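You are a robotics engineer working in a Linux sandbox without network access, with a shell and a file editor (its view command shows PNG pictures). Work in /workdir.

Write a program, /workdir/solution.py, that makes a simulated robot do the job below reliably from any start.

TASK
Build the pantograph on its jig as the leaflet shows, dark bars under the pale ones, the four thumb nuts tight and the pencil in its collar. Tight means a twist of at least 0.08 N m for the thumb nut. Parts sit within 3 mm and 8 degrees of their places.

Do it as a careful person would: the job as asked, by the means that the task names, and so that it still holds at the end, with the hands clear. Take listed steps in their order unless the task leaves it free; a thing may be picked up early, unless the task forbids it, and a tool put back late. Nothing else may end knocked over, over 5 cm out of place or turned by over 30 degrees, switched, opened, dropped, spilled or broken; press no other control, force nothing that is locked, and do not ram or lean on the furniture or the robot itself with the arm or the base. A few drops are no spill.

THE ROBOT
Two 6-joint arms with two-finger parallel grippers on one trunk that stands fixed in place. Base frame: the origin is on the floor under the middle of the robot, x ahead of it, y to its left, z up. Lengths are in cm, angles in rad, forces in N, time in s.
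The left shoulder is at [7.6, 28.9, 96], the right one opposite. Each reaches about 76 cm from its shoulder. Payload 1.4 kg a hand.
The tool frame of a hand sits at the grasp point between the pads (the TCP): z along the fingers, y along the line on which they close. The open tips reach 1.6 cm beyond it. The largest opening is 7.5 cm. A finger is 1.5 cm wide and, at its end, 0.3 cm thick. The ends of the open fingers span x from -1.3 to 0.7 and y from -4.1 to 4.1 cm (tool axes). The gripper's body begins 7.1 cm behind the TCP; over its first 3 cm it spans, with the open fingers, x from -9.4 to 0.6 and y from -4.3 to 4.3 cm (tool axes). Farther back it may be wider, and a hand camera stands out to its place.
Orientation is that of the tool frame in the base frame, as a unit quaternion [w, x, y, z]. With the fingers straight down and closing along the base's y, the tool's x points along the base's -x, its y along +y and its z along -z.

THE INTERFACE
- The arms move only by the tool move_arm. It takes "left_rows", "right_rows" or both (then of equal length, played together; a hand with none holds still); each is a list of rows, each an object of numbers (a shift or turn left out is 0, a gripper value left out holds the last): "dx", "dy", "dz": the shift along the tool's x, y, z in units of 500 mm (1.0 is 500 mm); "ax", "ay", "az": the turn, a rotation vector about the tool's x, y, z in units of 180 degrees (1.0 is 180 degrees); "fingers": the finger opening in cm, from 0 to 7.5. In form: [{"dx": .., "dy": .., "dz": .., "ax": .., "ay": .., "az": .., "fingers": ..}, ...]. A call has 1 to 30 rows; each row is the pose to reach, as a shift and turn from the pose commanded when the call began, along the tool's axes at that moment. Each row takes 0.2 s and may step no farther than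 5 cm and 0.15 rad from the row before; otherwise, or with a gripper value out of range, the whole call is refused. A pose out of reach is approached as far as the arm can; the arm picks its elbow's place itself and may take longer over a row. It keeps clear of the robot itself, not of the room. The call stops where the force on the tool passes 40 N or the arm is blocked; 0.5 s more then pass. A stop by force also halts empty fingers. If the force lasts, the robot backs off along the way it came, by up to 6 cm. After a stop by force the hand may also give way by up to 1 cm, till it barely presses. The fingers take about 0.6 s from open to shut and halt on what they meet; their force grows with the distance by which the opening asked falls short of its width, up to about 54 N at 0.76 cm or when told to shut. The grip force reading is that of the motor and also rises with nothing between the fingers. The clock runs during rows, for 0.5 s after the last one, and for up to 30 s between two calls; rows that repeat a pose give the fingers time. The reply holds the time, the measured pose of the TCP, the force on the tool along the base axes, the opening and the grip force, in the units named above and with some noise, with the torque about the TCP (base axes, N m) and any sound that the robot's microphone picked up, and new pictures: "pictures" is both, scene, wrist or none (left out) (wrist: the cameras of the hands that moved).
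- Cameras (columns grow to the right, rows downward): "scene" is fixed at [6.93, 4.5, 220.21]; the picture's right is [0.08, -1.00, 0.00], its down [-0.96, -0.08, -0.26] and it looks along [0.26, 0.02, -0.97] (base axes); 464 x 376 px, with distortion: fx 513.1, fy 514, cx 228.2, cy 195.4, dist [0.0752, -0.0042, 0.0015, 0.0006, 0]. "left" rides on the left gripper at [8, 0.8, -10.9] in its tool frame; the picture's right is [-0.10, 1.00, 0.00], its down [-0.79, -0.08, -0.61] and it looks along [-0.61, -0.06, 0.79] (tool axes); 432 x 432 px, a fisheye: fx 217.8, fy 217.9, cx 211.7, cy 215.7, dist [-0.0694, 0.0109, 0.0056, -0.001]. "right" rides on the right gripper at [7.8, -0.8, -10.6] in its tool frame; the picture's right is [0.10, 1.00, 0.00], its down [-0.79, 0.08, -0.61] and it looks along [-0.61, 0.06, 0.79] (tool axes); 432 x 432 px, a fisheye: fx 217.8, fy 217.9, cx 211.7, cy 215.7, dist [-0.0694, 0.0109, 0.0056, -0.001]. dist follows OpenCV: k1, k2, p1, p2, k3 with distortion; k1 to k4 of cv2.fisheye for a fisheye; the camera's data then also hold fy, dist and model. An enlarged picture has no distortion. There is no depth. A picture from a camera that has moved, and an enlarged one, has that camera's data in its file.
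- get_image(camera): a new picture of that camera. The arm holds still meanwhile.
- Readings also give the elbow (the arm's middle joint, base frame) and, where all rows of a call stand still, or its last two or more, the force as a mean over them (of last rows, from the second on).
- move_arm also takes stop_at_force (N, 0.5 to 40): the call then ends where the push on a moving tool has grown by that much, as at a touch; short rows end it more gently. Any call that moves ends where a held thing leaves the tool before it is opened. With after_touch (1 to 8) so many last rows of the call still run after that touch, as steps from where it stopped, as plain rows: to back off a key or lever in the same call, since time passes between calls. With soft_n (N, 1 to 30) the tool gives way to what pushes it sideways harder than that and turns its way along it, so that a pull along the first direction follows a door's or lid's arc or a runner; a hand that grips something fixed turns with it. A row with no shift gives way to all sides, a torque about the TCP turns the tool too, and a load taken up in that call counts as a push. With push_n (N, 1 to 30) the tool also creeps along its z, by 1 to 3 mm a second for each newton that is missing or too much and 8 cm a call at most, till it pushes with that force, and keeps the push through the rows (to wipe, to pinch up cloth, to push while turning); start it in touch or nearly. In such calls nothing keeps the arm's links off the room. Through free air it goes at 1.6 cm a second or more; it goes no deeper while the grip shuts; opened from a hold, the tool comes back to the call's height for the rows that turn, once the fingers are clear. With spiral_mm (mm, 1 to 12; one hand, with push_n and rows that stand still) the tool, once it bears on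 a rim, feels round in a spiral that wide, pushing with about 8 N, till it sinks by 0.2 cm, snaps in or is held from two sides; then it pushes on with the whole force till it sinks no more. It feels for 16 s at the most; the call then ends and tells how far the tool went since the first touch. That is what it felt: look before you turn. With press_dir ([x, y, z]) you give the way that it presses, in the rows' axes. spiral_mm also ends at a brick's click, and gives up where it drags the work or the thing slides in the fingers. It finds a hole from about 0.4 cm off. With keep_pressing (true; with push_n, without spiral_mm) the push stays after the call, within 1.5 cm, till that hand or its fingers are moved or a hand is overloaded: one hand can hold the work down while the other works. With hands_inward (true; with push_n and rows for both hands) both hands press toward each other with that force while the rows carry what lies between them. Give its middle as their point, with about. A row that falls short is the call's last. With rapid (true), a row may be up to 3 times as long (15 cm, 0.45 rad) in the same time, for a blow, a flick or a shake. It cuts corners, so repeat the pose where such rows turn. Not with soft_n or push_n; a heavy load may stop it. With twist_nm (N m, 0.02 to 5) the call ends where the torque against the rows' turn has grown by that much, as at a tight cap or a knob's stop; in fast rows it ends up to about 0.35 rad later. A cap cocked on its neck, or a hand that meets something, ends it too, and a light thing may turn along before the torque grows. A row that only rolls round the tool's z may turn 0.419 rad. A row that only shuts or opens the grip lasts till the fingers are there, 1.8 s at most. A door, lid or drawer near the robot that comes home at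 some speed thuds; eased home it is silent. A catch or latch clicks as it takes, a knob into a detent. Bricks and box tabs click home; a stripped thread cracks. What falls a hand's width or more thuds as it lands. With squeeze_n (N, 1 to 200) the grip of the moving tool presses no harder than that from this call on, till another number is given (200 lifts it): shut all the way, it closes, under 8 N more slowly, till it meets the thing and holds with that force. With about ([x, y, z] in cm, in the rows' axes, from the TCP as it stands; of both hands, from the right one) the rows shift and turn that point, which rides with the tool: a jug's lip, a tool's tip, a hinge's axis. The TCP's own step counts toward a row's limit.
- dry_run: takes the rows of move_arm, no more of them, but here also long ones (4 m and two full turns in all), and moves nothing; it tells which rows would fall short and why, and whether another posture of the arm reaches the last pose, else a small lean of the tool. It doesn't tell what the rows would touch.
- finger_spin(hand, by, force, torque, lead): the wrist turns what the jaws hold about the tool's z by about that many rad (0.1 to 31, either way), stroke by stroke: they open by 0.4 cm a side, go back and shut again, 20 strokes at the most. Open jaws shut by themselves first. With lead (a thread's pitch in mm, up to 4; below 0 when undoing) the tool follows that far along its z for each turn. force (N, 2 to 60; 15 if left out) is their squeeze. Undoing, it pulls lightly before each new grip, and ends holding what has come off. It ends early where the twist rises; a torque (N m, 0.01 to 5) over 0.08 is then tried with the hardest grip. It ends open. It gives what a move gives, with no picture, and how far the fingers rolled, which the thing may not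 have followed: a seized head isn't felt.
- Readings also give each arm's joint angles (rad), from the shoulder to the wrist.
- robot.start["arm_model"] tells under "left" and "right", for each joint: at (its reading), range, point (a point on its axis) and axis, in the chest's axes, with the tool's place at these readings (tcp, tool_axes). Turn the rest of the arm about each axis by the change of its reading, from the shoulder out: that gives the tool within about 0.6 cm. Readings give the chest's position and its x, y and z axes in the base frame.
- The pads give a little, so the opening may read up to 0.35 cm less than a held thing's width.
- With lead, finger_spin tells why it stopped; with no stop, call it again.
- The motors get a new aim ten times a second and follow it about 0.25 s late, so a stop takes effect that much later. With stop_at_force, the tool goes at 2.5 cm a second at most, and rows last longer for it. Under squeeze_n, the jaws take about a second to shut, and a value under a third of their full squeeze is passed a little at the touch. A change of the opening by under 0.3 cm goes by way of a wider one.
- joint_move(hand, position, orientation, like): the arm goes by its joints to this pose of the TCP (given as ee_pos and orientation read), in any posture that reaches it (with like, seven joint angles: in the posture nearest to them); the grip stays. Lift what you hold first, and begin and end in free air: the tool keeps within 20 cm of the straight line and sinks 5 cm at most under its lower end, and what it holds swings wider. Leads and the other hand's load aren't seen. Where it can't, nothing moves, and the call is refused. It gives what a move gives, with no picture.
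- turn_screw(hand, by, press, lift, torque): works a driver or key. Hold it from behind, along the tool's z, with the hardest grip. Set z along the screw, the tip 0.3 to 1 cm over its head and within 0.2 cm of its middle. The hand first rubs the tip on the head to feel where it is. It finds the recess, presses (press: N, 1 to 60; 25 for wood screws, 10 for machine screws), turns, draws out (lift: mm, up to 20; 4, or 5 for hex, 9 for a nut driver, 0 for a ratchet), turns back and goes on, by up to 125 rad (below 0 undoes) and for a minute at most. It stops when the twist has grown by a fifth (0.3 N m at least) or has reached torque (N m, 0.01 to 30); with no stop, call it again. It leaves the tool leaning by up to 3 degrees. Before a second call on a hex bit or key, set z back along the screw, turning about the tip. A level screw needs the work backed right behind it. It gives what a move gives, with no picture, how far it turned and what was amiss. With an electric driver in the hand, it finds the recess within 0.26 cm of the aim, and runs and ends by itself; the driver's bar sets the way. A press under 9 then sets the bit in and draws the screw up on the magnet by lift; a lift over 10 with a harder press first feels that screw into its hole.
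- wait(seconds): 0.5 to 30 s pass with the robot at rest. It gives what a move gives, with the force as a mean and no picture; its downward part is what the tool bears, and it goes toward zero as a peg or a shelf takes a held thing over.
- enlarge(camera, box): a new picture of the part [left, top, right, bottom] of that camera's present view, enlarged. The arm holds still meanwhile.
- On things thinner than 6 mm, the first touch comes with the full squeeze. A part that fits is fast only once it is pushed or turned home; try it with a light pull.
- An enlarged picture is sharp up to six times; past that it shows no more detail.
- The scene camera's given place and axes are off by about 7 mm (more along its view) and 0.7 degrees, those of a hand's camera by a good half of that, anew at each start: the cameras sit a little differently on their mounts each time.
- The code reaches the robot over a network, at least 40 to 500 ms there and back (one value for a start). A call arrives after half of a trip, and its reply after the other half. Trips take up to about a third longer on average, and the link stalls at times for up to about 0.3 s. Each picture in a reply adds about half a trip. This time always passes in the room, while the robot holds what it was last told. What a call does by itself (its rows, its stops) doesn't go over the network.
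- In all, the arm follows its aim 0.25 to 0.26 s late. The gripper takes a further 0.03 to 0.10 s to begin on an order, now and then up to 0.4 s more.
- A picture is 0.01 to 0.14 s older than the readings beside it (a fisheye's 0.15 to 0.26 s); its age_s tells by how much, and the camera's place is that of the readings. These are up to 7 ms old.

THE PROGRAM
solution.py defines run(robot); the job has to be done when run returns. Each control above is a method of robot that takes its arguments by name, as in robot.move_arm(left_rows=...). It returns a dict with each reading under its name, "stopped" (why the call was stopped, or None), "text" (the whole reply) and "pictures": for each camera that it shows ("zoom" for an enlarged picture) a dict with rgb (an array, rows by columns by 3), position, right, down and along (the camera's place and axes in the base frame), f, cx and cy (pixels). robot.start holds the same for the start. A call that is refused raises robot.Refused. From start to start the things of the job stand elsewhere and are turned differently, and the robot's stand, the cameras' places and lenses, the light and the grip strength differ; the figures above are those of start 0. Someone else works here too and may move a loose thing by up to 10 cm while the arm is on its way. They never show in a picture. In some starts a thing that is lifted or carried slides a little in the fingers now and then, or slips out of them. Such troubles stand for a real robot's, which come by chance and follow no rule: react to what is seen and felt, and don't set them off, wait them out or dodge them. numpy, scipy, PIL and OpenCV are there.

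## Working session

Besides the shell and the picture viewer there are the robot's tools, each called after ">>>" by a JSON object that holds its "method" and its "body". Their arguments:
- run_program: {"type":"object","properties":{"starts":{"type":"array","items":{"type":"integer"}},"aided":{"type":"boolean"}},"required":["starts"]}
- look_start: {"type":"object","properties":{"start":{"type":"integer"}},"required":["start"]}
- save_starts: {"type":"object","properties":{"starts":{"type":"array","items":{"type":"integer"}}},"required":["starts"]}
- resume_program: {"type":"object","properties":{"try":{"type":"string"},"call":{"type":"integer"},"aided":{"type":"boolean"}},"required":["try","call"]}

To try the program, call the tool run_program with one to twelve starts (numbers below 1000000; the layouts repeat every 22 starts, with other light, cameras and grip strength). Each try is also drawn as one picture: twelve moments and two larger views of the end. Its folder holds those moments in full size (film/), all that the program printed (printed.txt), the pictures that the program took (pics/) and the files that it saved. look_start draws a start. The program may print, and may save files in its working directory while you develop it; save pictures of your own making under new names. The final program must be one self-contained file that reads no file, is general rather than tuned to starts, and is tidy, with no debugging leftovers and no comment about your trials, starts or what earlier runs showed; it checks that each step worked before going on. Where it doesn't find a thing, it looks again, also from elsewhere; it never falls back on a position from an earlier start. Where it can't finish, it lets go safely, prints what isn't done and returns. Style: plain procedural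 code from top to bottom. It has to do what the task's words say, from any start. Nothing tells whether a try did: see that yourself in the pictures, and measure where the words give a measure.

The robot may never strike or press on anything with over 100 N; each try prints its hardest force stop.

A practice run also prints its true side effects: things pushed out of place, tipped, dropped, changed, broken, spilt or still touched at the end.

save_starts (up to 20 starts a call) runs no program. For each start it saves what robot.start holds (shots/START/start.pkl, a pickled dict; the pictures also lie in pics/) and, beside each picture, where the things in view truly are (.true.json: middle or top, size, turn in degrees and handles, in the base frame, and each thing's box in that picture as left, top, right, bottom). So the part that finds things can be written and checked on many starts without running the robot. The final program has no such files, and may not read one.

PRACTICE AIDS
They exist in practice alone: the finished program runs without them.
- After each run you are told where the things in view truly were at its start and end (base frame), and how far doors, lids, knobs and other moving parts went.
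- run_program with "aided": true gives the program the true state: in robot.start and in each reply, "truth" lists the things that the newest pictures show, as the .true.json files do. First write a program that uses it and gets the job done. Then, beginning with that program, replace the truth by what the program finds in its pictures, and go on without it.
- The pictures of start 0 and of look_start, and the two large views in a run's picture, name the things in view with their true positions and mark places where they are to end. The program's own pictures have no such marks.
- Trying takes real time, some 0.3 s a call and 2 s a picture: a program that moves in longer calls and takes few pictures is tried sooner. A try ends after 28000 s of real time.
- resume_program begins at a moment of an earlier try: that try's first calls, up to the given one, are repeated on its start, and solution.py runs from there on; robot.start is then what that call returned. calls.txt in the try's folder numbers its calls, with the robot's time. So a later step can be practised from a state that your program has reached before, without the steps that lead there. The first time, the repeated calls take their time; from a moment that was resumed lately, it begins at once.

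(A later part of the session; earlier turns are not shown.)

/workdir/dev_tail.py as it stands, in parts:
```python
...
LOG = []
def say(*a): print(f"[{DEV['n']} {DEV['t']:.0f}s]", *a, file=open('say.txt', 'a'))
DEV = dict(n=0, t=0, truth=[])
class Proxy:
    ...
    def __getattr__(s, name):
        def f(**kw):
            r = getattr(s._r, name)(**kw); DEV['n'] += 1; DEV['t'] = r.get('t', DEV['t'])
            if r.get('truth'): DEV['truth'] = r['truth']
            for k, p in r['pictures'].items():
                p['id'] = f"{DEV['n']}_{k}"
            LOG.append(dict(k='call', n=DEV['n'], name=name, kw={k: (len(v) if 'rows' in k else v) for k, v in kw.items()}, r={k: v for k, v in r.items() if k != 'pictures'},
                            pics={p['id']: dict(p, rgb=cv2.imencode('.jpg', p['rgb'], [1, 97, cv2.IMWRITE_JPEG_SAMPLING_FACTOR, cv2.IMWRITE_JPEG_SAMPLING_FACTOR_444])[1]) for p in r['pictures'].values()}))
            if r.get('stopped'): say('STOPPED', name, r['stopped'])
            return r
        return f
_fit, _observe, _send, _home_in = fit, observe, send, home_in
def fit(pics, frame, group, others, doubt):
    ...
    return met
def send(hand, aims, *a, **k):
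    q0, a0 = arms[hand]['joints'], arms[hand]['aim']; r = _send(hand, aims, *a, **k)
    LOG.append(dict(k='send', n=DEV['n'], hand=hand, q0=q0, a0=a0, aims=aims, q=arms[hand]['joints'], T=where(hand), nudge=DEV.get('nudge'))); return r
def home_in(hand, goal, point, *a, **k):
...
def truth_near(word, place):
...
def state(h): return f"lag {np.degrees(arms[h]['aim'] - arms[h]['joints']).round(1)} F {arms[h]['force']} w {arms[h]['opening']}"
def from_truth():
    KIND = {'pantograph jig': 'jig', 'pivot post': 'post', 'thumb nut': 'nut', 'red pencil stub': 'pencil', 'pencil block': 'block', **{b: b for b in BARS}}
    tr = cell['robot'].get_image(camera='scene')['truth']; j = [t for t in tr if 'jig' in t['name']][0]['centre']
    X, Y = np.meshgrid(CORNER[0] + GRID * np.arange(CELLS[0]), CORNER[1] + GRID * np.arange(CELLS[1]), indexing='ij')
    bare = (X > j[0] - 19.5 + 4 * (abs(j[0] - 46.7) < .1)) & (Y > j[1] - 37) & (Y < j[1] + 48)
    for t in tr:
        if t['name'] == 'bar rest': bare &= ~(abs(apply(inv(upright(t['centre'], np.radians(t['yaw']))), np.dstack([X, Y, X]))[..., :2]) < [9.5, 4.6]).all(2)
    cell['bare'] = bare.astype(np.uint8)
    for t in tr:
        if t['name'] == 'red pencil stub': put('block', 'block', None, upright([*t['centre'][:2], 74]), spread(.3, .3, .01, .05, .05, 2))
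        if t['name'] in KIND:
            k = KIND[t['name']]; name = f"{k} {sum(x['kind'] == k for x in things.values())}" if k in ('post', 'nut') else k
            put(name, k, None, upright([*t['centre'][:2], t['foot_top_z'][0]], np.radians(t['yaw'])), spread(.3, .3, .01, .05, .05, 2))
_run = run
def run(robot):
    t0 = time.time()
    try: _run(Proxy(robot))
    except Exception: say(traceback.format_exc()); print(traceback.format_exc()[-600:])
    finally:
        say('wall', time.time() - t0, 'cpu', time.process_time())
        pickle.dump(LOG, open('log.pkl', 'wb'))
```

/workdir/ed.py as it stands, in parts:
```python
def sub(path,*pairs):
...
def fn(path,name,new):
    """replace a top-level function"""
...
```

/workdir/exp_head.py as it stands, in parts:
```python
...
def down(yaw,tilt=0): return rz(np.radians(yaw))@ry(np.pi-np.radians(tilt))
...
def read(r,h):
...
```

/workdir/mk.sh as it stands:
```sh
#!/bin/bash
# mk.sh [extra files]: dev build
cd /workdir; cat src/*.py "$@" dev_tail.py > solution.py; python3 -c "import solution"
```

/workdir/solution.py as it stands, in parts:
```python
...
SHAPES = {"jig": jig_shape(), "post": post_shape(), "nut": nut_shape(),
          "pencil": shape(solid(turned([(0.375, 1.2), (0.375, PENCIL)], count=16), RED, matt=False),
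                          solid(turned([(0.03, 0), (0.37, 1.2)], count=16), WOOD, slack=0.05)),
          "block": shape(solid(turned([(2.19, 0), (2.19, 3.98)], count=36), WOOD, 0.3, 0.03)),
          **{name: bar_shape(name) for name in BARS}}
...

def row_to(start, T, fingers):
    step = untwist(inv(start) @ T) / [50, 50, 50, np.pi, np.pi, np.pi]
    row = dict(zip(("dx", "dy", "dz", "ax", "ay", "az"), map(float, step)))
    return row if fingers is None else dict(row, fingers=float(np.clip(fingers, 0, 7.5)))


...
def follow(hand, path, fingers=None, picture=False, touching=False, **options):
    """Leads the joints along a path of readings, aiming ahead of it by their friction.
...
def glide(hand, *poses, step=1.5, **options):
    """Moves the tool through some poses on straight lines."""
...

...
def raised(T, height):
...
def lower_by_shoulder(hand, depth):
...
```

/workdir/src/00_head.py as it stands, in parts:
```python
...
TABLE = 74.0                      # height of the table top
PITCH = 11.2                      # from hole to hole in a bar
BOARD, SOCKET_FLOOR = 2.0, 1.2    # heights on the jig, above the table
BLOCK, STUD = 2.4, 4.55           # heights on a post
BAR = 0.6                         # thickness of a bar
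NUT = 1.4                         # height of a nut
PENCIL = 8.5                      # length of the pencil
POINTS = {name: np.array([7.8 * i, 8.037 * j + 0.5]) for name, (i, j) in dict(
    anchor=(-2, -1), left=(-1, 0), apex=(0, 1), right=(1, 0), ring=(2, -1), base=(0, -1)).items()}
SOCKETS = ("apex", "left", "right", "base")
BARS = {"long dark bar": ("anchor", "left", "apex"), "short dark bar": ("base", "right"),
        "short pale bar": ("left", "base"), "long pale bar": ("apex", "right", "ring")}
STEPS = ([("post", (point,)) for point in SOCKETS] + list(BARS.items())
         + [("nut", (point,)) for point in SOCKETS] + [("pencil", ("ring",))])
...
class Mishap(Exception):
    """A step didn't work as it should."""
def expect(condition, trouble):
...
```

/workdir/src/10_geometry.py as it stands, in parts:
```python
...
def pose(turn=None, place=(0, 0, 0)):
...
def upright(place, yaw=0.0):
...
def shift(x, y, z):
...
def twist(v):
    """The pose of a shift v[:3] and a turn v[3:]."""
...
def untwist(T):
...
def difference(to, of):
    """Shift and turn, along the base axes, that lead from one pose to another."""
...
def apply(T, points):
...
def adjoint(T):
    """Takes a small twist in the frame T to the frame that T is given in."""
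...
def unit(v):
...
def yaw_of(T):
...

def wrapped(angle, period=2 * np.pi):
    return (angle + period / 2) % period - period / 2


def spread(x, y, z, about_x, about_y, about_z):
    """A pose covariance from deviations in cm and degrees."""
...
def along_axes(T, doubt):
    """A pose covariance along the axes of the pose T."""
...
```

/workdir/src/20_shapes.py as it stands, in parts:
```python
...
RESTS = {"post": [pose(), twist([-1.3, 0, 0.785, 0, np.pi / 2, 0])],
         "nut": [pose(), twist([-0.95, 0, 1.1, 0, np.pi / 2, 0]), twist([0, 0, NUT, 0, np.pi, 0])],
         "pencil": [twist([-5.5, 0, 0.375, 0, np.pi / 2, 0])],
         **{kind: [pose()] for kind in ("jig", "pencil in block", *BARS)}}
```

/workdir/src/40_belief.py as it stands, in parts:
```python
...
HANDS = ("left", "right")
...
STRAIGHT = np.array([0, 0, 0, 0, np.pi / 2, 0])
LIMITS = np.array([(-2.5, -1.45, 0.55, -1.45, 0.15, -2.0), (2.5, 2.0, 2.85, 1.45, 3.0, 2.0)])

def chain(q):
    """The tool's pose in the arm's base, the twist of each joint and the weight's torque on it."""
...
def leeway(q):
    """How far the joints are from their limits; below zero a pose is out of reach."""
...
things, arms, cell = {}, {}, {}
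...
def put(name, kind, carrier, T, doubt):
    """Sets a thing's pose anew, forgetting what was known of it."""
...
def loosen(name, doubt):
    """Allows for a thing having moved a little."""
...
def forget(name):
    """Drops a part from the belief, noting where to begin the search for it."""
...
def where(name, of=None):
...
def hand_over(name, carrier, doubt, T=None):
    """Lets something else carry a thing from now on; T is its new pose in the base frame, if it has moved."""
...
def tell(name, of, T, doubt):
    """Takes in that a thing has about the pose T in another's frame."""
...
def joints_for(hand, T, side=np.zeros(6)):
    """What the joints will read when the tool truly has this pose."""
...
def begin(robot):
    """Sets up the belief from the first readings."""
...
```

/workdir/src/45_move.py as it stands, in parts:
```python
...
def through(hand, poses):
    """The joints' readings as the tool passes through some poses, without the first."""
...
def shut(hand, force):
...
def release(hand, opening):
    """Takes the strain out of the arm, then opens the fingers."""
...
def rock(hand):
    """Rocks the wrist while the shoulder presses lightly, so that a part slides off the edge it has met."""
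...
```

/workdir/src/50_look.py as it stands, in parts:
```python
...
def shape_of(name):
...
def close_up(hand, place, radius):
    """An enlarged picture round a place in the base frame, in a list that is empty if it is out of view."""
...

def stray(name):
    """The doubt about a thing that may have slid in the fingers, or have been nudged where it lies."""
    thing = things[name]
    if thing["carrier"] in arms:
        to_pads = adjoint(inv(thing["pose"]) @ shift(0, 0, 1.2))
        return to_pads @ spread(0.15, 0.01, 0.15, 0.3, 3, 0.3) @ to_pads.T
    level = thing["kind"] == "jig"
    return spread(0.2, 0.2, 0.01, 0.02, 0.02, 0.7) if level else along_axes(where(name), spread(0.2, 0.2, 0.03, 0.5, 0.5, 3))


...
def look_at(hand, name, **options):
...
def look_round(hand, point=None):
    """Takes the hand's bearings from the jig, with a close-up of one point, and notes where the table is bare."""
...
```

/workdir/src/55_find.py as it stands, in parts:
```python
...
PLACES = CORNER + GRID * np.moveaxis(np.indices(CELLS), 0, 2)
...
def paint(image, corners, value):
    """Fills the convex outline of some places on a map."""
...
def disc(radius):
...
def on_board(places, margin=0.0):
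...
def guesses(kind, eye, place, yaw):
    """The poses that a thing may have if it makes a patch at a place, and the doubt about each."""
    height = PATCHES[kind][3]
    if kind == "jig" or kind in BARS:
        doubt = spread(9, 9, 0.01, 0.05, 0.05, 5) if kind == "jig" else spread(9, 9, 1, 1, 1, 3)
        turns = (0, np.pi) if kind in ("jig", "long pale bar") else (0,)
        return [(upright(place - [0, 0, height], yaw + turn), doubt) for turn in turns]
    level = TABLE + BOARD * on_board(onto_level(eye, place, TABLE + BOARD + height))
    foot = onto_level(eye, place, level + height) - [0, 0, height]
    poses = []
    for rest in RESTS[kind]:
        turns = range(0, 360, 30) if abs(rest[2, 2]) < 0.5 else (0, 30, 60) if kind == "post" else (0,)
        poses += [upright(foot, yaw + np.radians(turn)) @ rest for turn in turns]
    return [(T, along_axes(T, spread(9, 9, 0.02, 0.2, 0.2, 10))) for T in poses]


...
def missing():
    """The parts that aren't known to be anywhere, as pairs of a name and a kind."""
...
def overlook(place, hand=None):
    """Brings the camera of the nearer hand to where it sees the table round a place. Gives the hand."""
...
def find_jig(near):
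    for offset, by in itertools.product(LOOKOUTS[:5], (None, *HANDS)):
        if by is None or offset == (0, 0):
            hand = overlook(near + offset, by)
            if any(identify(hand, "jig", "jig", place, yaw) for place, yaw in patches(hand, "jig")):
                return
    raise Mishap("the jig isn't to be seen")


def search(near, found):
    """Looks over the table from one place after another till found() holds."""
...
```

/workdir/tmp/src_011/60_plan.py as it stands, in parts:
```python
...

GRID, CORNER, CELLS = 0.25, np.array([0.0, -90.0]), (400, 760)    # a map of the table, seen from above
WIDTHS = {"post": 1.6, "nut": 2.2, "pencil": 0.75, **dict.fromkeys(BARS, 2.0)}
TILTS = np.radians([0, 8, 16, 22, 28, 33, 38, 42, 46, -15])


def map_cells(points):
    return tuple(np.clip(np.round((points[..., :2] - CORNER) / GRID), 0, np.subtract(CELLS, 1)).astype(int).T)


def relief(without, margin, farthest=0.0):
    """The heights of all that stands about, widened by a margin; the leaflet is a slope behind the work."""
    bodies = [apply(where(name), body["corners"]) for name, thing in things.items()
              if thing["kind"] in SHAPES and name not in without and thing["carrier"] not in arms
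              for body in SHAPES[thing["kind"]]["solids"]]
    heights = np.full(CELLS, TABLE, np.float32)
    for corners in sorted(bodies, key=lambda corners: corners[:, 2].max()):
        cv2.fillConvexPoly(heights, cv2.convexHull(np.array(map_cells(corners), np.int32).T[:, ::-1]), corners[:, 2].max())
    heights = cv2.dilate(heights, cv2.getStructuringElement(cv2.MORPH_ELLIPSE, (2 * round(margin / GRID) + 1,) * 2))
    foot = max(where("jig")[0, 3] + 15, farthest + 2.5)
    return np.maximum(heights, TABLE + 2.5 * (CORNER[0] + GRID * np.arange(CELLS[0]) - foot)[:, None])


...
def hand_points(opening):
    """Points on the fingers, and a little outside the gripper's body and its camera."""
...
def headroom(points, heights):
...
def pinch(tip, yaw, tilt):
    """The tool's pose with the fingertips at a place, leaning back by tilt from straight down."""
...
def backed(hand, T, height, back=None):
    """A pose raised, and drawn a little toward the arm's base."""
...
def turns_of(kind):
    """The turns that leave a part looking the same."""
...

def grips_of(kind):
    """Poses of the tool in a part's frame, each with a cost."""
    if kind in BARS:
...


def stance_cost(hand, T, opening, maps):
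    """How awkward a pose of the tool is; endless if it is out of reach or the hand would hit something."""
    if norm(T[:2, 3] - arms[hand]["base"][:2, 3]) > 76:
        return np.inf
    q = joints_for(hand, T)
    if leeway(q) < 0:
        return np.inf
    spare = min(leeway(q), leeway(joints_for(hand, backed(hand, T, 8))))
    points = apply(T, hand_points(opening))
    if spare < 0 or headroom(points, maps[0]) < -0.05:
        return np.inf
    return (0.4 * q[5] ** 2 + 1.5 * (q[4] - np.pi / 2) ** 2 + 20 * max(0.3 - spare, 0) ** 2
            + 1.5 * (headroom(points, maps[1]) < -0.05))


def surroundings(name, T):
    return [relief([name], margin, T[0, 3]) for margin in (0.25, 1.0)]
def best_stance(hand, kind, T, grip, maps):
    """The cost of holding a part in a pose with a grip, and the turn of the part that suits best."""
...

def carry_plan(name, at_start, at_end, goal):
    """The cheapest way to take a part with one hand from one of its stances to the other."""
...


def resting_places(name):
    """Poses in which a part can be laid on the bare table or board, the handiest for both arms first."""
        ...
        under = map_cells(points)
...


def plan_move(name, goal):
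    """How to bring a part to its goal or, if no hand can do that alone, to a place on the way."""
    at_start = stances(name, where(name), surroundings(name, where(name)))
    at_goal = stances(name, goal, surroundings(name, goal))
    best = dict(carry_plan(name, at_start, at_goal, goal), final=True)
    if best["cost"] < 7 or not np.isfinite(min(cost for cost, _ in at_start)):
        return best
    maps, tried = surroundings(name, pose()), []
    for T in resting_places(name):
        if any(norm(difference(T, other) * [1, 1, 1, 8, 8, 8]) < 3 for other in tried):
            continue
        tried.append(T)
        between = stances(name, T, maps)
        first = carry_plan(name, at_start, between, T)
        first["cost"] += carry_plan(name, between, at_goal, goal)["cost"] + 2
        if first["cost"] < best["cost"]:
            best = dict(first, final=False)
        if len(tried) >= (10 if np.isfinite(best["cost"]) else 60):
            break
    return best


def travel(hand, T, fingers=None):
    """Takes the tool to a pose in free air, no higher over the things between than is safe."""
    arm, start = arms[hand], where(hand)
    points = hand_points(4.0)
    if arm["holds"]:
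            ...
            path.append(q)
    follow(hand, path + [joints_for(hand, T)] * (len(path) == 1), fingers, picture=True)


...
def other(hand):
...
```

```bash
cd /workdir; python3 - <<'E'
from ed import *
p='src/60_plan.py'
sub(p,'''GRID, CORNER, CELLS = 0.25, np.array([0.0, -90.0]), (400, 760)    # a map of the table, seen from above
WIDTHS = {"post": 1.6, "nut": 2.2, "pencil": 0.75, **dict.fromkeys(BARS, 2.0)}
''','','''        cv2.fillConvexPoly(heights, cv2.convexHull(np.array(map_cells(corners), np.int32).T[:, ::-1]), corners[:, 2].max())
    heights = cv2.dilate(heights, cv2.getStructuringElement(cv2.MORPH_ELLIPSE, (2 * round(margin / GRID) + 1,) * 2))
''','''        paint(heights, corners, corners[:, 2].max())
''','''    return np.maximum(heights, TABLE + 2.5 * (CORNER[0] + GRID * np.arange(CELLS[0]) - foot)[:, None])''',
'''    return np.maximum(cv2.dilate(heights, disc(margin)), TABLE + 2.5 * (PLACES[..., 0] - foot))''',
''', fingers, picture=True)''',''', fingers)''')
fn(p,'map_cells','')
fn(p,'grips_of','''
def grips_of(kind, rests):
    """Poses of the tool in a part's frame, for a part that is upright or rests in one of these ways."""
    if kind in BARS:
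        places = (0, -2.5, 2.5) if "short" in kind else (-8.4, -5.6, -2.8, 2.8, 5.6, 8.4)
        yaws = (0, np.pi) if kind == "long pale bar" else (0,)
        return [pinch((x, 0, 0.06), yaw, tilt) for x in places for yaw in yaws for tilt in TILTS]
    height = {"post": 1.25, "nut": 0.35, "pencil": 6.0}[kind]
    grips = [pinch((0, 0, height), 0, tilt) for tilt in TILTS]
    grips += [pinch((-0.35 * (kind == "nut"), 0, height), 0, tilt) for tilt in np.radians([49, 52, 58])]
    place = {"post": (0.5, 0, 0.3), "nut": (0, 0, 0.25), "pencil": (1, 0, 0.06)}[kind]
    return grips + [inv(rest) @ pinch(place, yaw, tilt) for rest in rests if rest[2, 2] < 0.5
                    for yaw in (0, np.pi) for tilt in np.radians([-40, -32, 0, 20, 35, 50])]
''')
fn(p,'stance_cost','''
def stance_cost(hand, T, opening, maps):
    """How awkward a pose of the tool is; endless if it is out of reach or the hand would hit something."""
    if T[2, 2] > -0.4 or norm(T[:2, 3] - arms[hand]["base"][:2, 3]) > 76:
        return np.inf
    q = joints_for(hand, T)
    if leeway(q) < -0.05:
        return np.inf
    spare = min(leeway(q), leeway(joints_for(hand, backed(hand, T, 8))))
    points = apply(T, hand_points(opening))
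    room = headroom(points, maps[0])
    if spare < -0.05 or room < -0.3:
        return np.inf
    return (1.5 * lean(T) ** 2 + 0.4 * q[5] ** 2 + 1.5 * (q[4] - np.pi / 2) ** 2 + 20 * max(0.3 - spare, 0) ** 2
            + 1.5 * (headroom(points, maps[1]) < -0.05) + 15 * (spare < 0) + 30 * (room < -0.05))
''')
fn(p,'stances','''
def stances(kind, grips, T, maps):
    """For each hand and grip, the cost of holding a part in a pose, and the turn of the part that suits best."""
    costs, turns = zip(*[best_stance(hand, kind, T, grip, maps) for hand in HANDS for grip in grips])
    return np.array(costs), turns
''')
fn(p,'carry_plan','')
fn(p,'resting_places','''
def resting_places(name, rests):
    """Yields poses in which a part can be laid on the bare table or board, the handiest for both arms first."""
    kind, heights = things[name]["kind"], relief([name], 1.5)
    votes, views = cell["table"]
    bare = cv2.erode((votes > 0.5 * views + 0.1).astype(np.uint8), disc(1.0)) > 0
    outline = SHAPES[kind]["edges"][::5, :3]
    sockets = apply(where("jig"), [[*POINTS[socket], 0] for socket in SOCKETS])
    options = [(np.hypot(x - 6, abs(y) + 30) + 6 * abs(np.cos(yaw)) * (kind in BARS), x, y, yaw, k)
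               for x in range(20, 60) for y in range(-36, 37, 2) for k, rest in enumerate(rests)
               for yaw in np.radians(range(0, 360 // len(turns_of(kind)), 15) if abs(rest[2, 2]) > 0.5 else range(0, 360, 30))]
    taken = []
    for _, x, y, yaw, k in sorted(options):
        points = apply(upright((x, y, 0), yaw) @ rests[k], outline)
        under, board = map_cells(points), on_board(points, 1.5)
        clear = norm(sockets[:, None, :2] - points[:, :2], axis=2).min() > 2.5 if board else bare[under].all()
        if clear and heights[under].max() < TABLE + BOARD * board + 0.15:
            key = np.array([x, y, 8 * yaw, 9 * k])
            if all(norm(key - earlier) >= 3 for earlier in taken):
                taken.append(key)
                yield upright((x, y, TABLE + BOARD * board), yaw) @ rests[k]
''')
fn(p,'plan_move','''
def plan_move(name, goal):
    """The hand and grip to take a part with, and where to set it down for another grip if that serves better."""
    kind, start = things[name]["kind"], where(name)
    rests = [rest for rest in RESTS[kind] if rest[2, 2] > start[2, 2] - 0.8]
    grips = grips_of(kind, rests)
    options = list(itertools.product(HANDS, range(len(grips))))
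    extra = np.array([0.02 * grips[k][0, 3] ** 2 + 1.5 * cell["used"].get((name, hand, k), 0) for hand, k in options])
    at_start, turns = stances(kind, grips, start, surroundings(name, start))
    at_goal = stances(kind, grips, goal, surroundings(name, goal))[0] + [6 * lean(grips[k]) ** 2 for _, k in options]
    places, maps = resting_places(name, rests), surroundings(name, pose())
    stops, between, onward = [None], np.zeros((0, len(options))), at_goal[None]
    for enough in (4, 15, 15, 30, 30, 30) if np.isfinite(at_start.min()) and np.isfinite(at_goal.min()) else ():
        if (at_start + extra + onward).min() < enough:
            break
        for T in itertools.islice(places, 14 * len(rests)):
            stops.append(T)
            between = np.vstack([between, stances(kind, grips, T, maps)[0]])
        for _ in range(4):
            from_stop = 2 + (between + extra + onward.min(0)).min(1)
            onward = np.vstack([at_goal, between + from_stop[:, None]])
    costs = at_start + extra + onward
    stop, option = np.unravel_index(costs.argmin(), costs.shape)
    hand, k = options[option]
    return dict(cost=costs.min(), name=name, hand=hand, grip=turns[option] @ grips[k], stop=stops[stop], key=(name, hand, k))
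''')
sub('src/10_geometry.py','''def wrapped(angle''','''def lean(T):
    """The angle between a tool's fingers and straight down."""
    return np.arccos(np.clip(-T[2, 2], -1, 1))


def wrapped(angle''')
sub('src/50_look.py','''        to_pads = adjoint(inv(thing["pose"]) @ shift(0, 0, 1.2))
        return to_pads @ spread(0.15, 0.01, 0.15, 0.3, 3, 0.3) @ to_pads.T
    level = thing["kind"] == "jig"
    return spread(0.2, 0.2, 0.01, 0.02, 0.02, 0.7) if level else along_axes(where(name), spread(0.2, 0.2, 0.03, 0.5, 0.5, 3))
''','''        return at_pads(name, thing["carrier"], spread(0.15, 0.01, 0.15, 0.3, 3, 0.3))
    if thing["carrier"] == "jig":
        return spread(0.04, 0.04, 0.25, 1.5, 1.5, 0.5)
    if name == "jig":
        return spread(0.2, 0.2, 0.01, 0.02, 0.02, 0.7)
    return along_axes(where(name), spread(0.2, 0.2, 0.03, 0.5, 0.5, 3))
''','''def stray(name):
    """The doubt about a thing that may have slid in the fingers, or have been nudged where it lies."""''','''def at_pads(name, hand, doubt):
    """A covariance given along the tool's axes between the fingertips, in a part's frame."""
    to_part = adjoint(where(hand, name) @ shift(0, 0, 1.2))
    return to_part @ doubt @ to_part.T


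def stray(name):
    """The doubt about a thing that may have slid in the fingers, sit high on the jig or have been nudged."""''')
E
cat > src/70_work.py <<'E'


# ---------------------------------------------------------------- picking and placing

def grips_well(hand, kind):
    return -0.45 < arms[hand]["opening"] - WIDTHS[kind] < 0.15


def keep_in_sight(hand, name):
    if not look_at(hand, name):
        forget(name)
        raise Mishap(name + " isn't where it was")


def pick(hand, name, grip):
    kind = things[name]["kind"]
    park(other(hand))
    travel(hand, backed(hand, where(name) @ grip, 8), WIDTHS[kind] + 1.5)
    look_round(hand)
    keep_in_sight(hand, name)
    expect(np.isfinite(stance_cost(hand, where(name) @ grip, WIDTHS[kind] + 1.4, surroundings(name, where(name)))),
           name + " can't be taken this way")
    glide(hand, raised(where(name) @ grip, {"post": 3.6, "pencil": 3.0}.get(kind, 2.2)))
    keep_in_sight(hand, name)
    glide(hand, raised(where(name) @ grip, 0.1), step=0.7)
    look_at(hand, name)
    home_in(hand, where(name) @ grip, (0, 0, 1.2), (0.18, 0.18, 0.12, 2, 2, 3), tries=4)
    shut(hand, 200)
    expect(grips_well(hand, kind), name + " isn't in the fingers")
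    hand_over(name, hand, at_pads(name, hand, spread(0.07, 0.3, 0.04, 3, 0.7, 5)))
    tell(name, hand, inv(grip), at_pads(name, hand, spread(9, 0.06, 9, 0.7, 90, 1)))
    arms[hand].update(holds=name, tries=0)
    glide(hand, raised(where(hand), 5 if kind == "pencil" else 3), step=1.0, touching=True)
    expect(arms[hand]["opening"] > 0.25, name + " has slipped out")
    look_at(hand, name)


def withdraw(hand):
    glide(hand, raised(where(hand), 2), backed(hand, where(hand), 5))
    look_round(hand)


def let_go(hand):
    release(hand, WIDTHS[things[arms[hand]["holds"]]["kind"]] + 1.4)
    arms[hand]["holds"] = None


def lay_down(hand, place=None):
    """Sets down what a hand holds at a place or, if that doesn't suit, wherever there is room."""
    name = arms[hand]["holds"]
    kind, maps = things[name]["kind"], surroundings(name, pose())
    for T in itertools.chain([] if place is None else [place], itertools.islice(resting_places(name, RESTS[kind][:2]), 150)):
        cost, turn = best_stance(hand, kind, T, where(hand, name), maps)
        if cost < (np.inf if T is place else 15):
            break
    else:
        raise Mishap("no room to set down " + name)
    T = T @ turn
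    travel(hand, backed(hand, T @ where(hand, name), 4))
    look_round(hand)
    look_at(hand, name)
    glide(hand, raised(T @ where(hand, name), 1.0))
    glide(hand, raised(T @ where(hand, name), -0.3), step=0.4, touching=True)
    hand_over(name, None, along_axes(T, spread(0.1, 0.1, 0.2, 3, 3, 2)))
    tell(name, None, T, along_axes(T, spread(9, 9, 0.02, 0.2, 0.2, 90)))
    let_go(hand)
    withdraw(hand)
    keep_in_sight(hand, name)


# ---------------------------------------------------------------- mounting

def seat_of(kind, points):
    """A part's place on the jig; for a nut, where it rests on its thread."""
    a, b = POINTS[points[0]], POINTS[points[-1]]
    heights = {"post": SOCKET_FLOOR, "nut": NUT_LOOSE, "pencil": BOARD}
    height = heights.get(kind, SOCKET_FLOOR + BLOCK + BAR * ("pale" in kind))
    return upright([*(a + b) / 2, height], np.arctan2(*(b - a)[::-1]))


def off_seat(name, points):
    """How far, at the most, a part is beside and above its seat."""
    kind = things[name]["kind"]
    holes = np.array([[(k - (len(points) - 1) / 2) * PITCH, 0, 0] for k in range(len(points))])
    T, seat = where(name, "jig"), seat_of(kind, points)
    off = apply(T, holes * np.sign(T[:3, 0] @ seat[:3, 0])) - apply(seat, holes)
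    return norm(off[:, :2], axis=1).max(), off[:, 2].max()


def studs_under(kind, points):
    return [] if kind == "post" else [cell["mounted"]["post", (point,)] for point in points if point in SOCKETS]


def entry(kind, points, seat):
    """The pose of a part where it just begins to go into its seat (a pose on the jig), or over its studs."""
    T = where("jig") @ seat
    if kind == "post":
        return raised(T, BOARD - SOCKET_FLOOR - 0.03)
    if kind == "pencil":
        return pose(T[:3, :3], apply(where("long pale bar"), (PITCH, 0, 1.5)))
    tops = np.array([apply(where(post), (0, 0, STUD)) for post in studs_under(kind, points)])
    places = apply(where("jig"), [[*POINTS[point], 0] for point in points if point in SOCKETS])
    a, b = tops[-1] - tops[0], places[-1] - places[0]
    turn = np.arctan2(np.cross(b, a)[2], a @ b)
    return upright(tops.mean(0), turn) @ shift(*-places.mean(0)[:2], -T[2, 3]) @ T


def insert(hand, name, points, seat):
    """Brings a held part into its seat; where it meets an edge, it is rocked, or lifted and set in anew."""
    kind, studs = things[name]["kind"], studs_under(things[name]["kind"], points)
    tolerance, above, stages, play = {
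        "post": ((0.06, 0.06, 0.15, 1.5, 1.5, 2), 0.45, (0,), 0.3),
        "nut": ((0.06, 0.06, 0.15, 1.5, 1.5, 20), 0.35, (0,), 0.2),
        "pencil": ((0.1, 0.1, 0.2, 1, 1, 20), 0.9, (2.2, 0.6), 0.4)}.get(
        kind, ((0.05, 0.05, 0.15, 1.0, 1.0, 0.45), 0.4, (1.0, 0), 0.4))
    middle = np.mean([POINTS[point] for point in points if point in SOCKETS or kind == "pencil"], 0)
    middle = apply(inv(seat), [*middle, seat[2, 3]])
    socket = points[0] if kind == "post" else None

    def goal(aside=(0, 0)):
        away = seat_place - arms[hand]["base"][:2, 3]
        return shift(*(aside[0] * unit(away) + aside[1] * unit(away)[::-1] * [-1, 1]), 0) @ entry(kind, points, seat) @ where(hand, name)

    def sinks(aside, height):
        depth = entry(kind, points, seat)[2, 3] - (where("jig") @ seat)[2, 3] - height
        glide(hand, raised(goal(aside), -depth - 0.35), step=0.3, touching=True)
        say('stage', height, np.round(off_seat(name, points), 2), state(hand))
        if off_seat(name, points)[1] > height + 0.7 * play:
            rock(hand)
        if height == stages[-1]:
            loosen("jig", 0.02 * stray("jig"))
            look_round(hand)
            if kind in BARS:
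                look_at(hand, name)
        beside, over = off_seat(name, points)
        say('sunk', height, np.round([beside, over], 2), state(hand), truth_near(kind, where(name)[:3, 3]))
        return beside < 0.45 and over < height + play

    seat_place = (where("jig") @ seat)[:2, 3]
    travel(hand, backed(hand, goal(), 3.5))
    loosen(name, 0.04 * stray(name))
    expect(look_round(hand, socket), "the jig isn't where it was")
    expect(look_at(hand, name), name + " has moved in the fingers")
    for post in studs:
        loosen(post, spread(0.02, 0.02, 0.01, 0.5, 0.5, 1))
        look_at(hand, post, strays=(0,))
    if kind == "pencil":
        observe(hand, "long pale bar", close_up(hand, entry(kind, points, seat)[:3, 3], 4), (0,))
    for aside in ((0, 0), (-0.05, 0), (0.1, 0), (0, 0.1), (0, -0.1), (-0.15, 0)):
        expect(leeway(joints_for(hand, goal())) > -0.08, "the seat is out of reach with this grip")
        glide(hand, raised(goal(aside), above + 1.0))
        glide(hand, raised(goal(aside), above + 0.1), step=0.5)
        look_round(hand, socket)
        look_at(hand, name)
        for _ in range(3):
            before = arms[hand]["aim"]
            home_in(hand, goal(aside), apply(where(name, hand), middle), tolerance, above, 5)
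            if before is arms[hand]["aim"]:
                break
            look_round(hand)
        lower_by_shoulder(hand, apply(where(name), middle)[2] - entry(kind, points, seat)[2, 3] + 0.3)
        say('lowered', aside, difference(where(name), entry(kind, points, seat)), state(hand))
        if all(sinks(aside, height) for height in stages):
            return
        glide(hand, raised(where(hand), goal()[2, 3] + above + 1.0 - where(hand)[2, 3]), step=0.5, touching=True)
    raise Mishap(name + " doesn't go in")


def confirm(hand, step):
    """Checks, if need be from further places, that a mounted part sits in its seat; if not, it counts as loose."""
    name, seen = cell["mounted"][step], False
    place = (where("jig") @ seat_of(*step))[:2, 3]
    for offset in (None, (0, 0), (-6, 14), (-6, -14)):
        if offset:
            hand = overlook(place + offset)
            look_round(hand)
        if look_at(hand, name):
            seen = True
            beside, over = off_seat(name, step[1])
            say('confirm', name, np.round([beside, over], 2), truth_near(step[0], where(name)[:3, 3]))
            if beside < 0.45 and over < 0.4:
                return hand
    del cell["mounted"][step]
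    if seen:
        hand_over(name, None, stray(name) / 4)
    else:
        forget(name)
    raise Mishap(name + " isn't in its seat")


def mount(step):
    """Takes a part one move further toward its seat."""
    kind, points = step
    seat = seat_of(kind, points)
    hand = next((hand for hand in HANDS if arms[hand]["holds"]), None)
    if hand is None:
        def loose():
            return [name for name, thing in things.items() if thing["kind"] == kind and thing["carrier"] is None]

        search(where("jig")[:2, 3], loose)
        expect(loose(), f"no {kind} is to be seen")
        plan = min((plan_move(name, where("jig") @ seat) for name in loose()), key=lambda plan: plan["cost"])
        say('PLAN', step, plan['key'], round(plan['cost'], 1), 'tilt', np.degrees(lean(where(plan['name']) @ plan['grip'])).round(), plan['grip'][:3, 3], None if plan['stop'] is None else untwist(plan['stop']))
        expect(np.isfinite(plan["cost"]), f"no {kind} can be brought to its seat")
        cell["used"][plan["key"]] = cell["used"].get(plan["key"], 0) + 1
        hand = plan["hand"]
        pick(hand, plan["name"], plan["grip"])
        if plan["stop"] is not None:
            return lay_down(hand, plan["stop"])
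    name, place = arms[hand]["holds"], where("jig") @ seat
    park(other(hand))
    cost, turn = best_stance(hand, kind, place, where(hand, name), surroundings(name, place))
    arms[hand]["tries"] += 1
    if things[name]["kind"] != kind or not np.isfinite(cost) or (arms[hand]["tries"] > 2 and kind != "pencil"):
        return lay_down(hand)
    insert(hand, name, points, seat @ turn)
    let_go(hand)
    doubts = {"post": spread(0.04, 0.04, 0.01, 0.2, 0.2, 1.5), "nut": spread(0.06, 0.06, 0.05, 1, 1, 1),
              "pencil": spread(0.12, 0.12, 0.05, 1.5, 1.5, 1)}
    put(name, kind, "jig", seat @ turn, doubts.get(kind, spread(0.06, 0.06, 0.03, 0.5, 0.2, 0.3)))
    cell["mounted"][step] = name
    withdraw(hand)
    confirm(hand, step)


# ---------------------------------------------------------------- the nuts

def stroke_plan(name, post):
    """The hand, its tilt and the first and last yaw of the longest stroke that it can turn a nut by."""
    place = where(name)[:2, 3]
    maps = [relief([name, post], 0.5)] * 2
    strokes = []
    for hand, tilt in itertools.product(HANDS, TILTS):
        away = place - arms[hand]["base"][:2, 3]
        yaws = np.arctan2(away[1], away[0]) + np.radians(np.arange(120, -121, -4))
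        poses = [pinch([*place, TABLE + NUT_TIGHT + 0.35], yaw, tilt) for yaw in yaws]
        free = [stance_cost(hand, T, 4.4, maps) < 15 and leeway(joints_for(hand, T) - [0, 0, 0.05, 0, 0, 0]) > 0.03
                for T in poses]
        for usable, run in itertools.groupby(zip(free, yaws), lambda pair: pair[0]):
            run = [yaw for _, yaw in run]
            if usable and len(run) > 5:
                strokes.append(((run[0] - run[-1]) * (1 - 0.8 * abs(tilt)), hand, tilt, run[0], run[-1]))
    expect(strokes, name + " can't be turned where it is")
    return max(strokes)[1:]


def tighten(step):
    """Turns a nut stroke by stroke till its twist has risen twice running, and sees that it is down on the bar."""
    name = cell["mounted"][step]
    hand, tilt, first, last = stroke_plan(name, studs_under(*step)[0])
    say('strokes', hand, np.degrees([tilt, first, last]))

    def at(yaw, height=0.0):
        return pinch([*where(name)[:2, 3], where("jig")[2, 3] + NUT_TIGHT + 0.55 + height], yaw, tilt)

    def swing(start, end, pace, dip, **options):
        yaws = np.linspace(start, end, 2 + int(abs(end - start) / pace))
        poses = [at(yaw, -dip * min(abs(yaw - start), 1)) for yaw in yaws]
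        return follow(hand, [arms[hand]["joints"]] + through(hand, poses), rapid=True, **options)

    park(other(hand))
    travel(hand, backed(hand, at(first), 4), 4.4)
    expect(look_round(hand) and look_at(hand, name), name + " isn't to be seen on its post")
    glide(hand, at(first, 1.8), at(first, 0.1), step=0.8)
    firm = 0
    for stroke in range(int(55 / (first - last)) + 3):
        if stroke % 5 == 0:
            look_round(hand)
            look_at(hand, name)
        home_in(hand, at(first), (0, 0, 1.2), (0.25, 0.25, 0.2, 2.5, 2.5, 20), tries=3)
        shut(hand, 20)
        expect(grips_well(hand, "nut"), name + " isn't between the fingers")
        reply = swing(first, max(last, first - 1.2) if firm else last, 0.22, 0.15, touching=True, twist_nm=0.16)
        firm = firm + 1 if reply["stopped"] or reply[hand + "_ft_torque"][2] > 0.17 else 0
        turned = (first - yaw_of(where(hand)[:, 1:]) + np.pi / 2 + 0.5) % (2 * np.pi) - 0.5
        say('turned', round(turned, 2), firm, where(name, 'jig')[2, 3].round(2), difference(where(hand), at(first - turned))[:3].round(2), state(hand), reply[hand + '_ft_torque'], reply[hand + '_finger_force'], truth_near('nut', where(name)[:3, 3]), truth_near('post', where(name)[:3, 3]))
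        release(hand, 4.4)
        drop = np.clip(where(name, "jig")[2, 3] - NUT_TIGHT, 0, THREAD * max(turned, 0) / (2 * np.pi))
        hand_over(name, "jig", spread(0.015, 0.015, drop / 2, 0.3, 0.3, 0), raised(where(name), -drop))
        loosen("jig", 0.005 * stray("jig"))
        if firm == 2:
            break
        swing(first - turned, first, 0.36, 0)
    withdraw(hand)
    confirm(hand, step)
    expect(firm == 2 and where(name, "jig")[2, 3] < NUT_TIGHT + 0.3, name + " isn't tight yet")
    cell["tight"].add(name)
E
cat > src/90_run.py <<'E'


# ---------------------------------------------------------------- the job

def calibrate(hand):
    """Looks at the fingers and the jig from three places, which tells the errors of an arm and its camera."""
    park(other(hand))
    away = where("jig")[:2, 3] - arms[hand]["base"][:2, 3]
    for reach, height, yaw, opening in ((-14, 18, 0, 6.0), (-8, 14, 0.7, 3.0), (-12, 13, -0.7, 4.5)):
        place = arms[hand]["base"][:2, 3] + unit(away) * np.clip(norm(away) + reach, 24, 56 + reach)
        travel(hand, pinch([*place, TABLE + height], np.arctan2(away[1], away[0]) + yaw, 0.2), opening)
        observe(hand, hand, close_up(hand, apply(where(hand), (0, 0, -1)), 2.5 + opening / 2), (0,))
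        expect(look_round(hand) or look_at(hand, "jig") or yaw, "the jig isn't where it was")


def survey():
    for hand in HANDS:
        glide(hand, parking(hand), step=4)
    find_jig(np.array([48.0, 0.0]))
    for hand in HANDS:
        calibrate(hand)
    search(where("jig")[:2, 3], lambda: not missing())


def clear_hands():
    """Sees what the hands still hold, and lifts them out of the work."""
    for hand, arm in arms.items():
        low = where(hand)[2, 3] < TABLE + 12
        if arm["holds"]:
            shut(hand, 200)
            if arm["opening"] < 0.25:
                forget(arm["holds"])
                arm["holds"] = None
        elif low:
            release(hand, min(arm["opening"] + 1.4, max(arm["opening"], 3.8)))
        if low:
            glide(hand, raised(where(hand), 3), backed(hand, where(hand), 7), touching=True)


def take_stock():
    """Checks from above where the jig is and that the uppermost parts on it are in place; seeks what was lost."""
    hand = overlook(where("jig")[:2, 3])
    if not look_at(hand, "jig"):
        hand = find_jig(where("jig")[:2, 3])
    for k, step in enumerate(STEPS):
        if step in cell["mounted"] and not any(set(step[1]) & set(later[1]) for later in STEPS[k + 1:] if later in cell["mounted"]):
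            hand = confirm(hand, step)
    if "last seen" in cell:
        search(cell.pop("last seen"), lambda: not missing())


def undone():
    return [step for step in STEPS if step not in cell["mounted"]
            or (step[0] == "nut" and cell["mounted"][step] not in cell["tight"])]


def attempt(action, *arguments):
    """Does something and tells whether it worked."""
    try:
        action(*arguments)
    except (Mishap, cell["robot"].Refused) as trouble:
        print("Trouble:", trouble)
        say("TROUBLE", trouble)
        return False
    return True


def build():
    tries = dict.fromkeys(STEPS, 0)
    while undone() and tries[undone()[0]] < 12:
        step = undone()[0]
        tries[step] += 1
        if not attempt(tighten if step in cell["mounted"] else mount, step) or not undone():
            any(attempt(clear_hands) and attempt(take_stock) for _ in range(4))


def run(robot):
    begin(robot)
    if any(attempt(survey) for _ in range(3)):
        build()
    for hand, arm in arms.items():
        if arm["holds"] and not attempt(lay_down, hand):
            attempt(clear_hands)
        attempt(park, hand)
    for kind, points in undone():
        print("Not done:", kind, "at", " and ".join(points))
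E
python3 - <<'E'
from ed import *
sub('src/00_head.py','PENCIL = 8.5 ','''NUT_LOOSE, NUT_TIGHT = 5.4, 4.8   # its underside above the table, before and after it is screwed down
THREAD = 0.1                      # its way in one turn
PENCIL = 8.5 ''')
sub('src/55_find.py','''patches(hand, "jig")):
                return
''','''patches(hand, "jig")):
                return hand
''')
fn('src/60_plan.py','park','''
def parking(hand):
    """A pose up and out to a hand's own side."""
    side = 1 if hand == "left" else -1
    return pinch(arms[hand]["base"][:3, 3] + [18, 10 * side, -2], 0.4 * side, 0)


def park(hand):
    if norm(difference(parking(hand), where(hand))[:3]) > 4:
        travel(hand, parking(hand))
''')
sub('src/60_plan.py','''    foot = max(where("jig")[0, 3] + 15, farthest + 2.5)''','''    foot = max(where("jig")[0, 3] + 15 if "jig" in things else 0, farthest + 2.5)''')
sub('src/40_belief.py','0.15, -2.0), (2.5, 2.0, 2.85, 1.45, 3.0, 2.0)','0.15, -1.97), (2.5, 2.0, 2.85, 1.45, 3.0, 1.97)')
s=open('dev_tail.py').read()
a=s.index('_fit, _observe'); b=s.index('def send(hand')
s=s[:a]+'''_match, _observe, _send, _home_in, _learn, _identify, _patches = match, observe, send, home_in, learn, identify, patches
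def match(hand, name, pics, moved=0.0):
    C = inv(where(hand + ' camera')); met, lesson = _match(hand, name, pics, moved); f = C @ where(name)
    scene = {o: (things[o]['kind'], arms[o]['opening'] if o in arms else None, C @ where(o)) for o in things if shape_of(o)}
    DEV.setdefault('m', []).append((lesson[0], dict(k='obs', n=DEV['n'], name=name, pics=[p.get('id') for p in pics], scene=scene, frame=f, doubt=lesson[1], found=f @ twist(lesson[2]), after=lesson[3], met=met, camera=inv(C))))
    return met, lesson
def learn(H, *a):
    DEV['H'] = H; _learn(H, *a)
def observe(hand, name, pics, *a, **k):
    DEV['m'] = []; seen = _observe(hand, name, pics, *a, **k)
    i = [j for j, m in enumerate(DEV['m']) if m[0] is DEV['H']][0] if seen else 0; l = DEV['m'][i][1]; v = untwist(inv(l['frame']) @ l['found']); l['T'] = where(name); LOG.append(l)
    say('  obs', hand[0], name, '' if seen else 'UNSEEN', 'STRAY%d' % i if i else '', 'met', np.round([m[1]['met'] for m in DEV['m']], 2), 'd', v[:3].round(2), np.degrees(v[3:]).round(1), f"chi {np.sqrt(v @ inv(l['doubt']) @ v):.1f} at", l['T'][:3, 3].round(2))
    return seen
def identify(hand, name, kind, place, yaw):
    DEV['m'] = ms = []; ok = _identify(hand, name, kind, place, yaw)
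    if not ok: LOG.append(max((m[1] for m in ms), key=lambda l: l['met']))
    say('ident', hand[0], name, '|', kind, ok, place.round(1), np.sort(np.round([m[1]['met'] for m in ms], 2))[::-1][:3], *([where(name)[:3, 3].round(1), np.degrees([yaw_of(where(name)), np.pi - lean(where(name))]).round()] if ok else []), truth_near(kind.replace(' in block', ' stub'), place))
    return ok
def patches(hand, kind):
    out = _patches(hand, kind)
    if DEV.get('snap') != DEV['t']: DEV['snap'] = DEV['t']; snap(hand)
    return out
def snap(hand=None):
    LOG.append(dict(k='snap', n=DEV['n'], hand=hand, things=copy.deepcopy(things), arms=copy.deepcopy(arms), pics={k: p['id'] for k, p in cell['pictures'].items()},
        cell={k: (v.astype(np.float16) if k == 'table' else copy.deepcopy(v)) for k, v in cell.items() if k not in ('robot', 'pictures')}))
_mount = mount
def mount(step):
    snap(); _mount(step)
'''+s[b:]
a=s.index('def from_truth'); b=s.index('_run = run')
s=s[:a]+s[b:]
s=s.replace("for p in r['pictures'].values()}))","for p in r['pictures'].values()}))\n            if 'sound' in r['text'] or 'out of reach' in r['text']: say('NOTE', [x[:200] for x in r['text'].split('\\n') if 'sound' in x or 'out of reach' in x])")
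s=s.replace("    t0 = time.time()\n","    t0 = time.time(); LOG.append(dict(k='start', n=0, start=robot.start))\n")
open('dev_tail.py','w').write(s)
E
cat > e3.py <<'E'


def build():
    snap()
    for step in STEPS[:1] + STEPS[7:9] + STEPS[12:]:
        for name, thing in list(things.items()):
            if thing['kind'] == step[0]:
                t = time.process_time(); plan = plan_move(name, where('jig') @ seat_of(*step)); say('PLAN', plan['key'], round(plan['cost'], 1), None if plan['stop'] is None else untwist(plan['stop']), round(time.process_time() - t, 1))
    print(missing())
def undone(): return []
def park_not(hand): pass
E
./mk.sh e3.py; python3 -m pyflakes solution.py 2>/dev/null | head
```

```text
(no output)
```

```bash
cd /workdir; sed -i 's/spread(9, 9, 0.01, 0.05, 0.05, 5)/spread(50, 50, 0.01, 0.05, 0.05, 5)/; s/spread(9, 9, 1, 1, 1, 3)/spread(50, 50, 1, 1, 1, 3)/; s/spread(9, 9, 0.02, 0.2, 0.2, 10)/spread(50, 50, 0.02, 0.2, 0.2, 10)/' src/55_find.py; ./mk.sh e3.py
```

```text
(no output)
```

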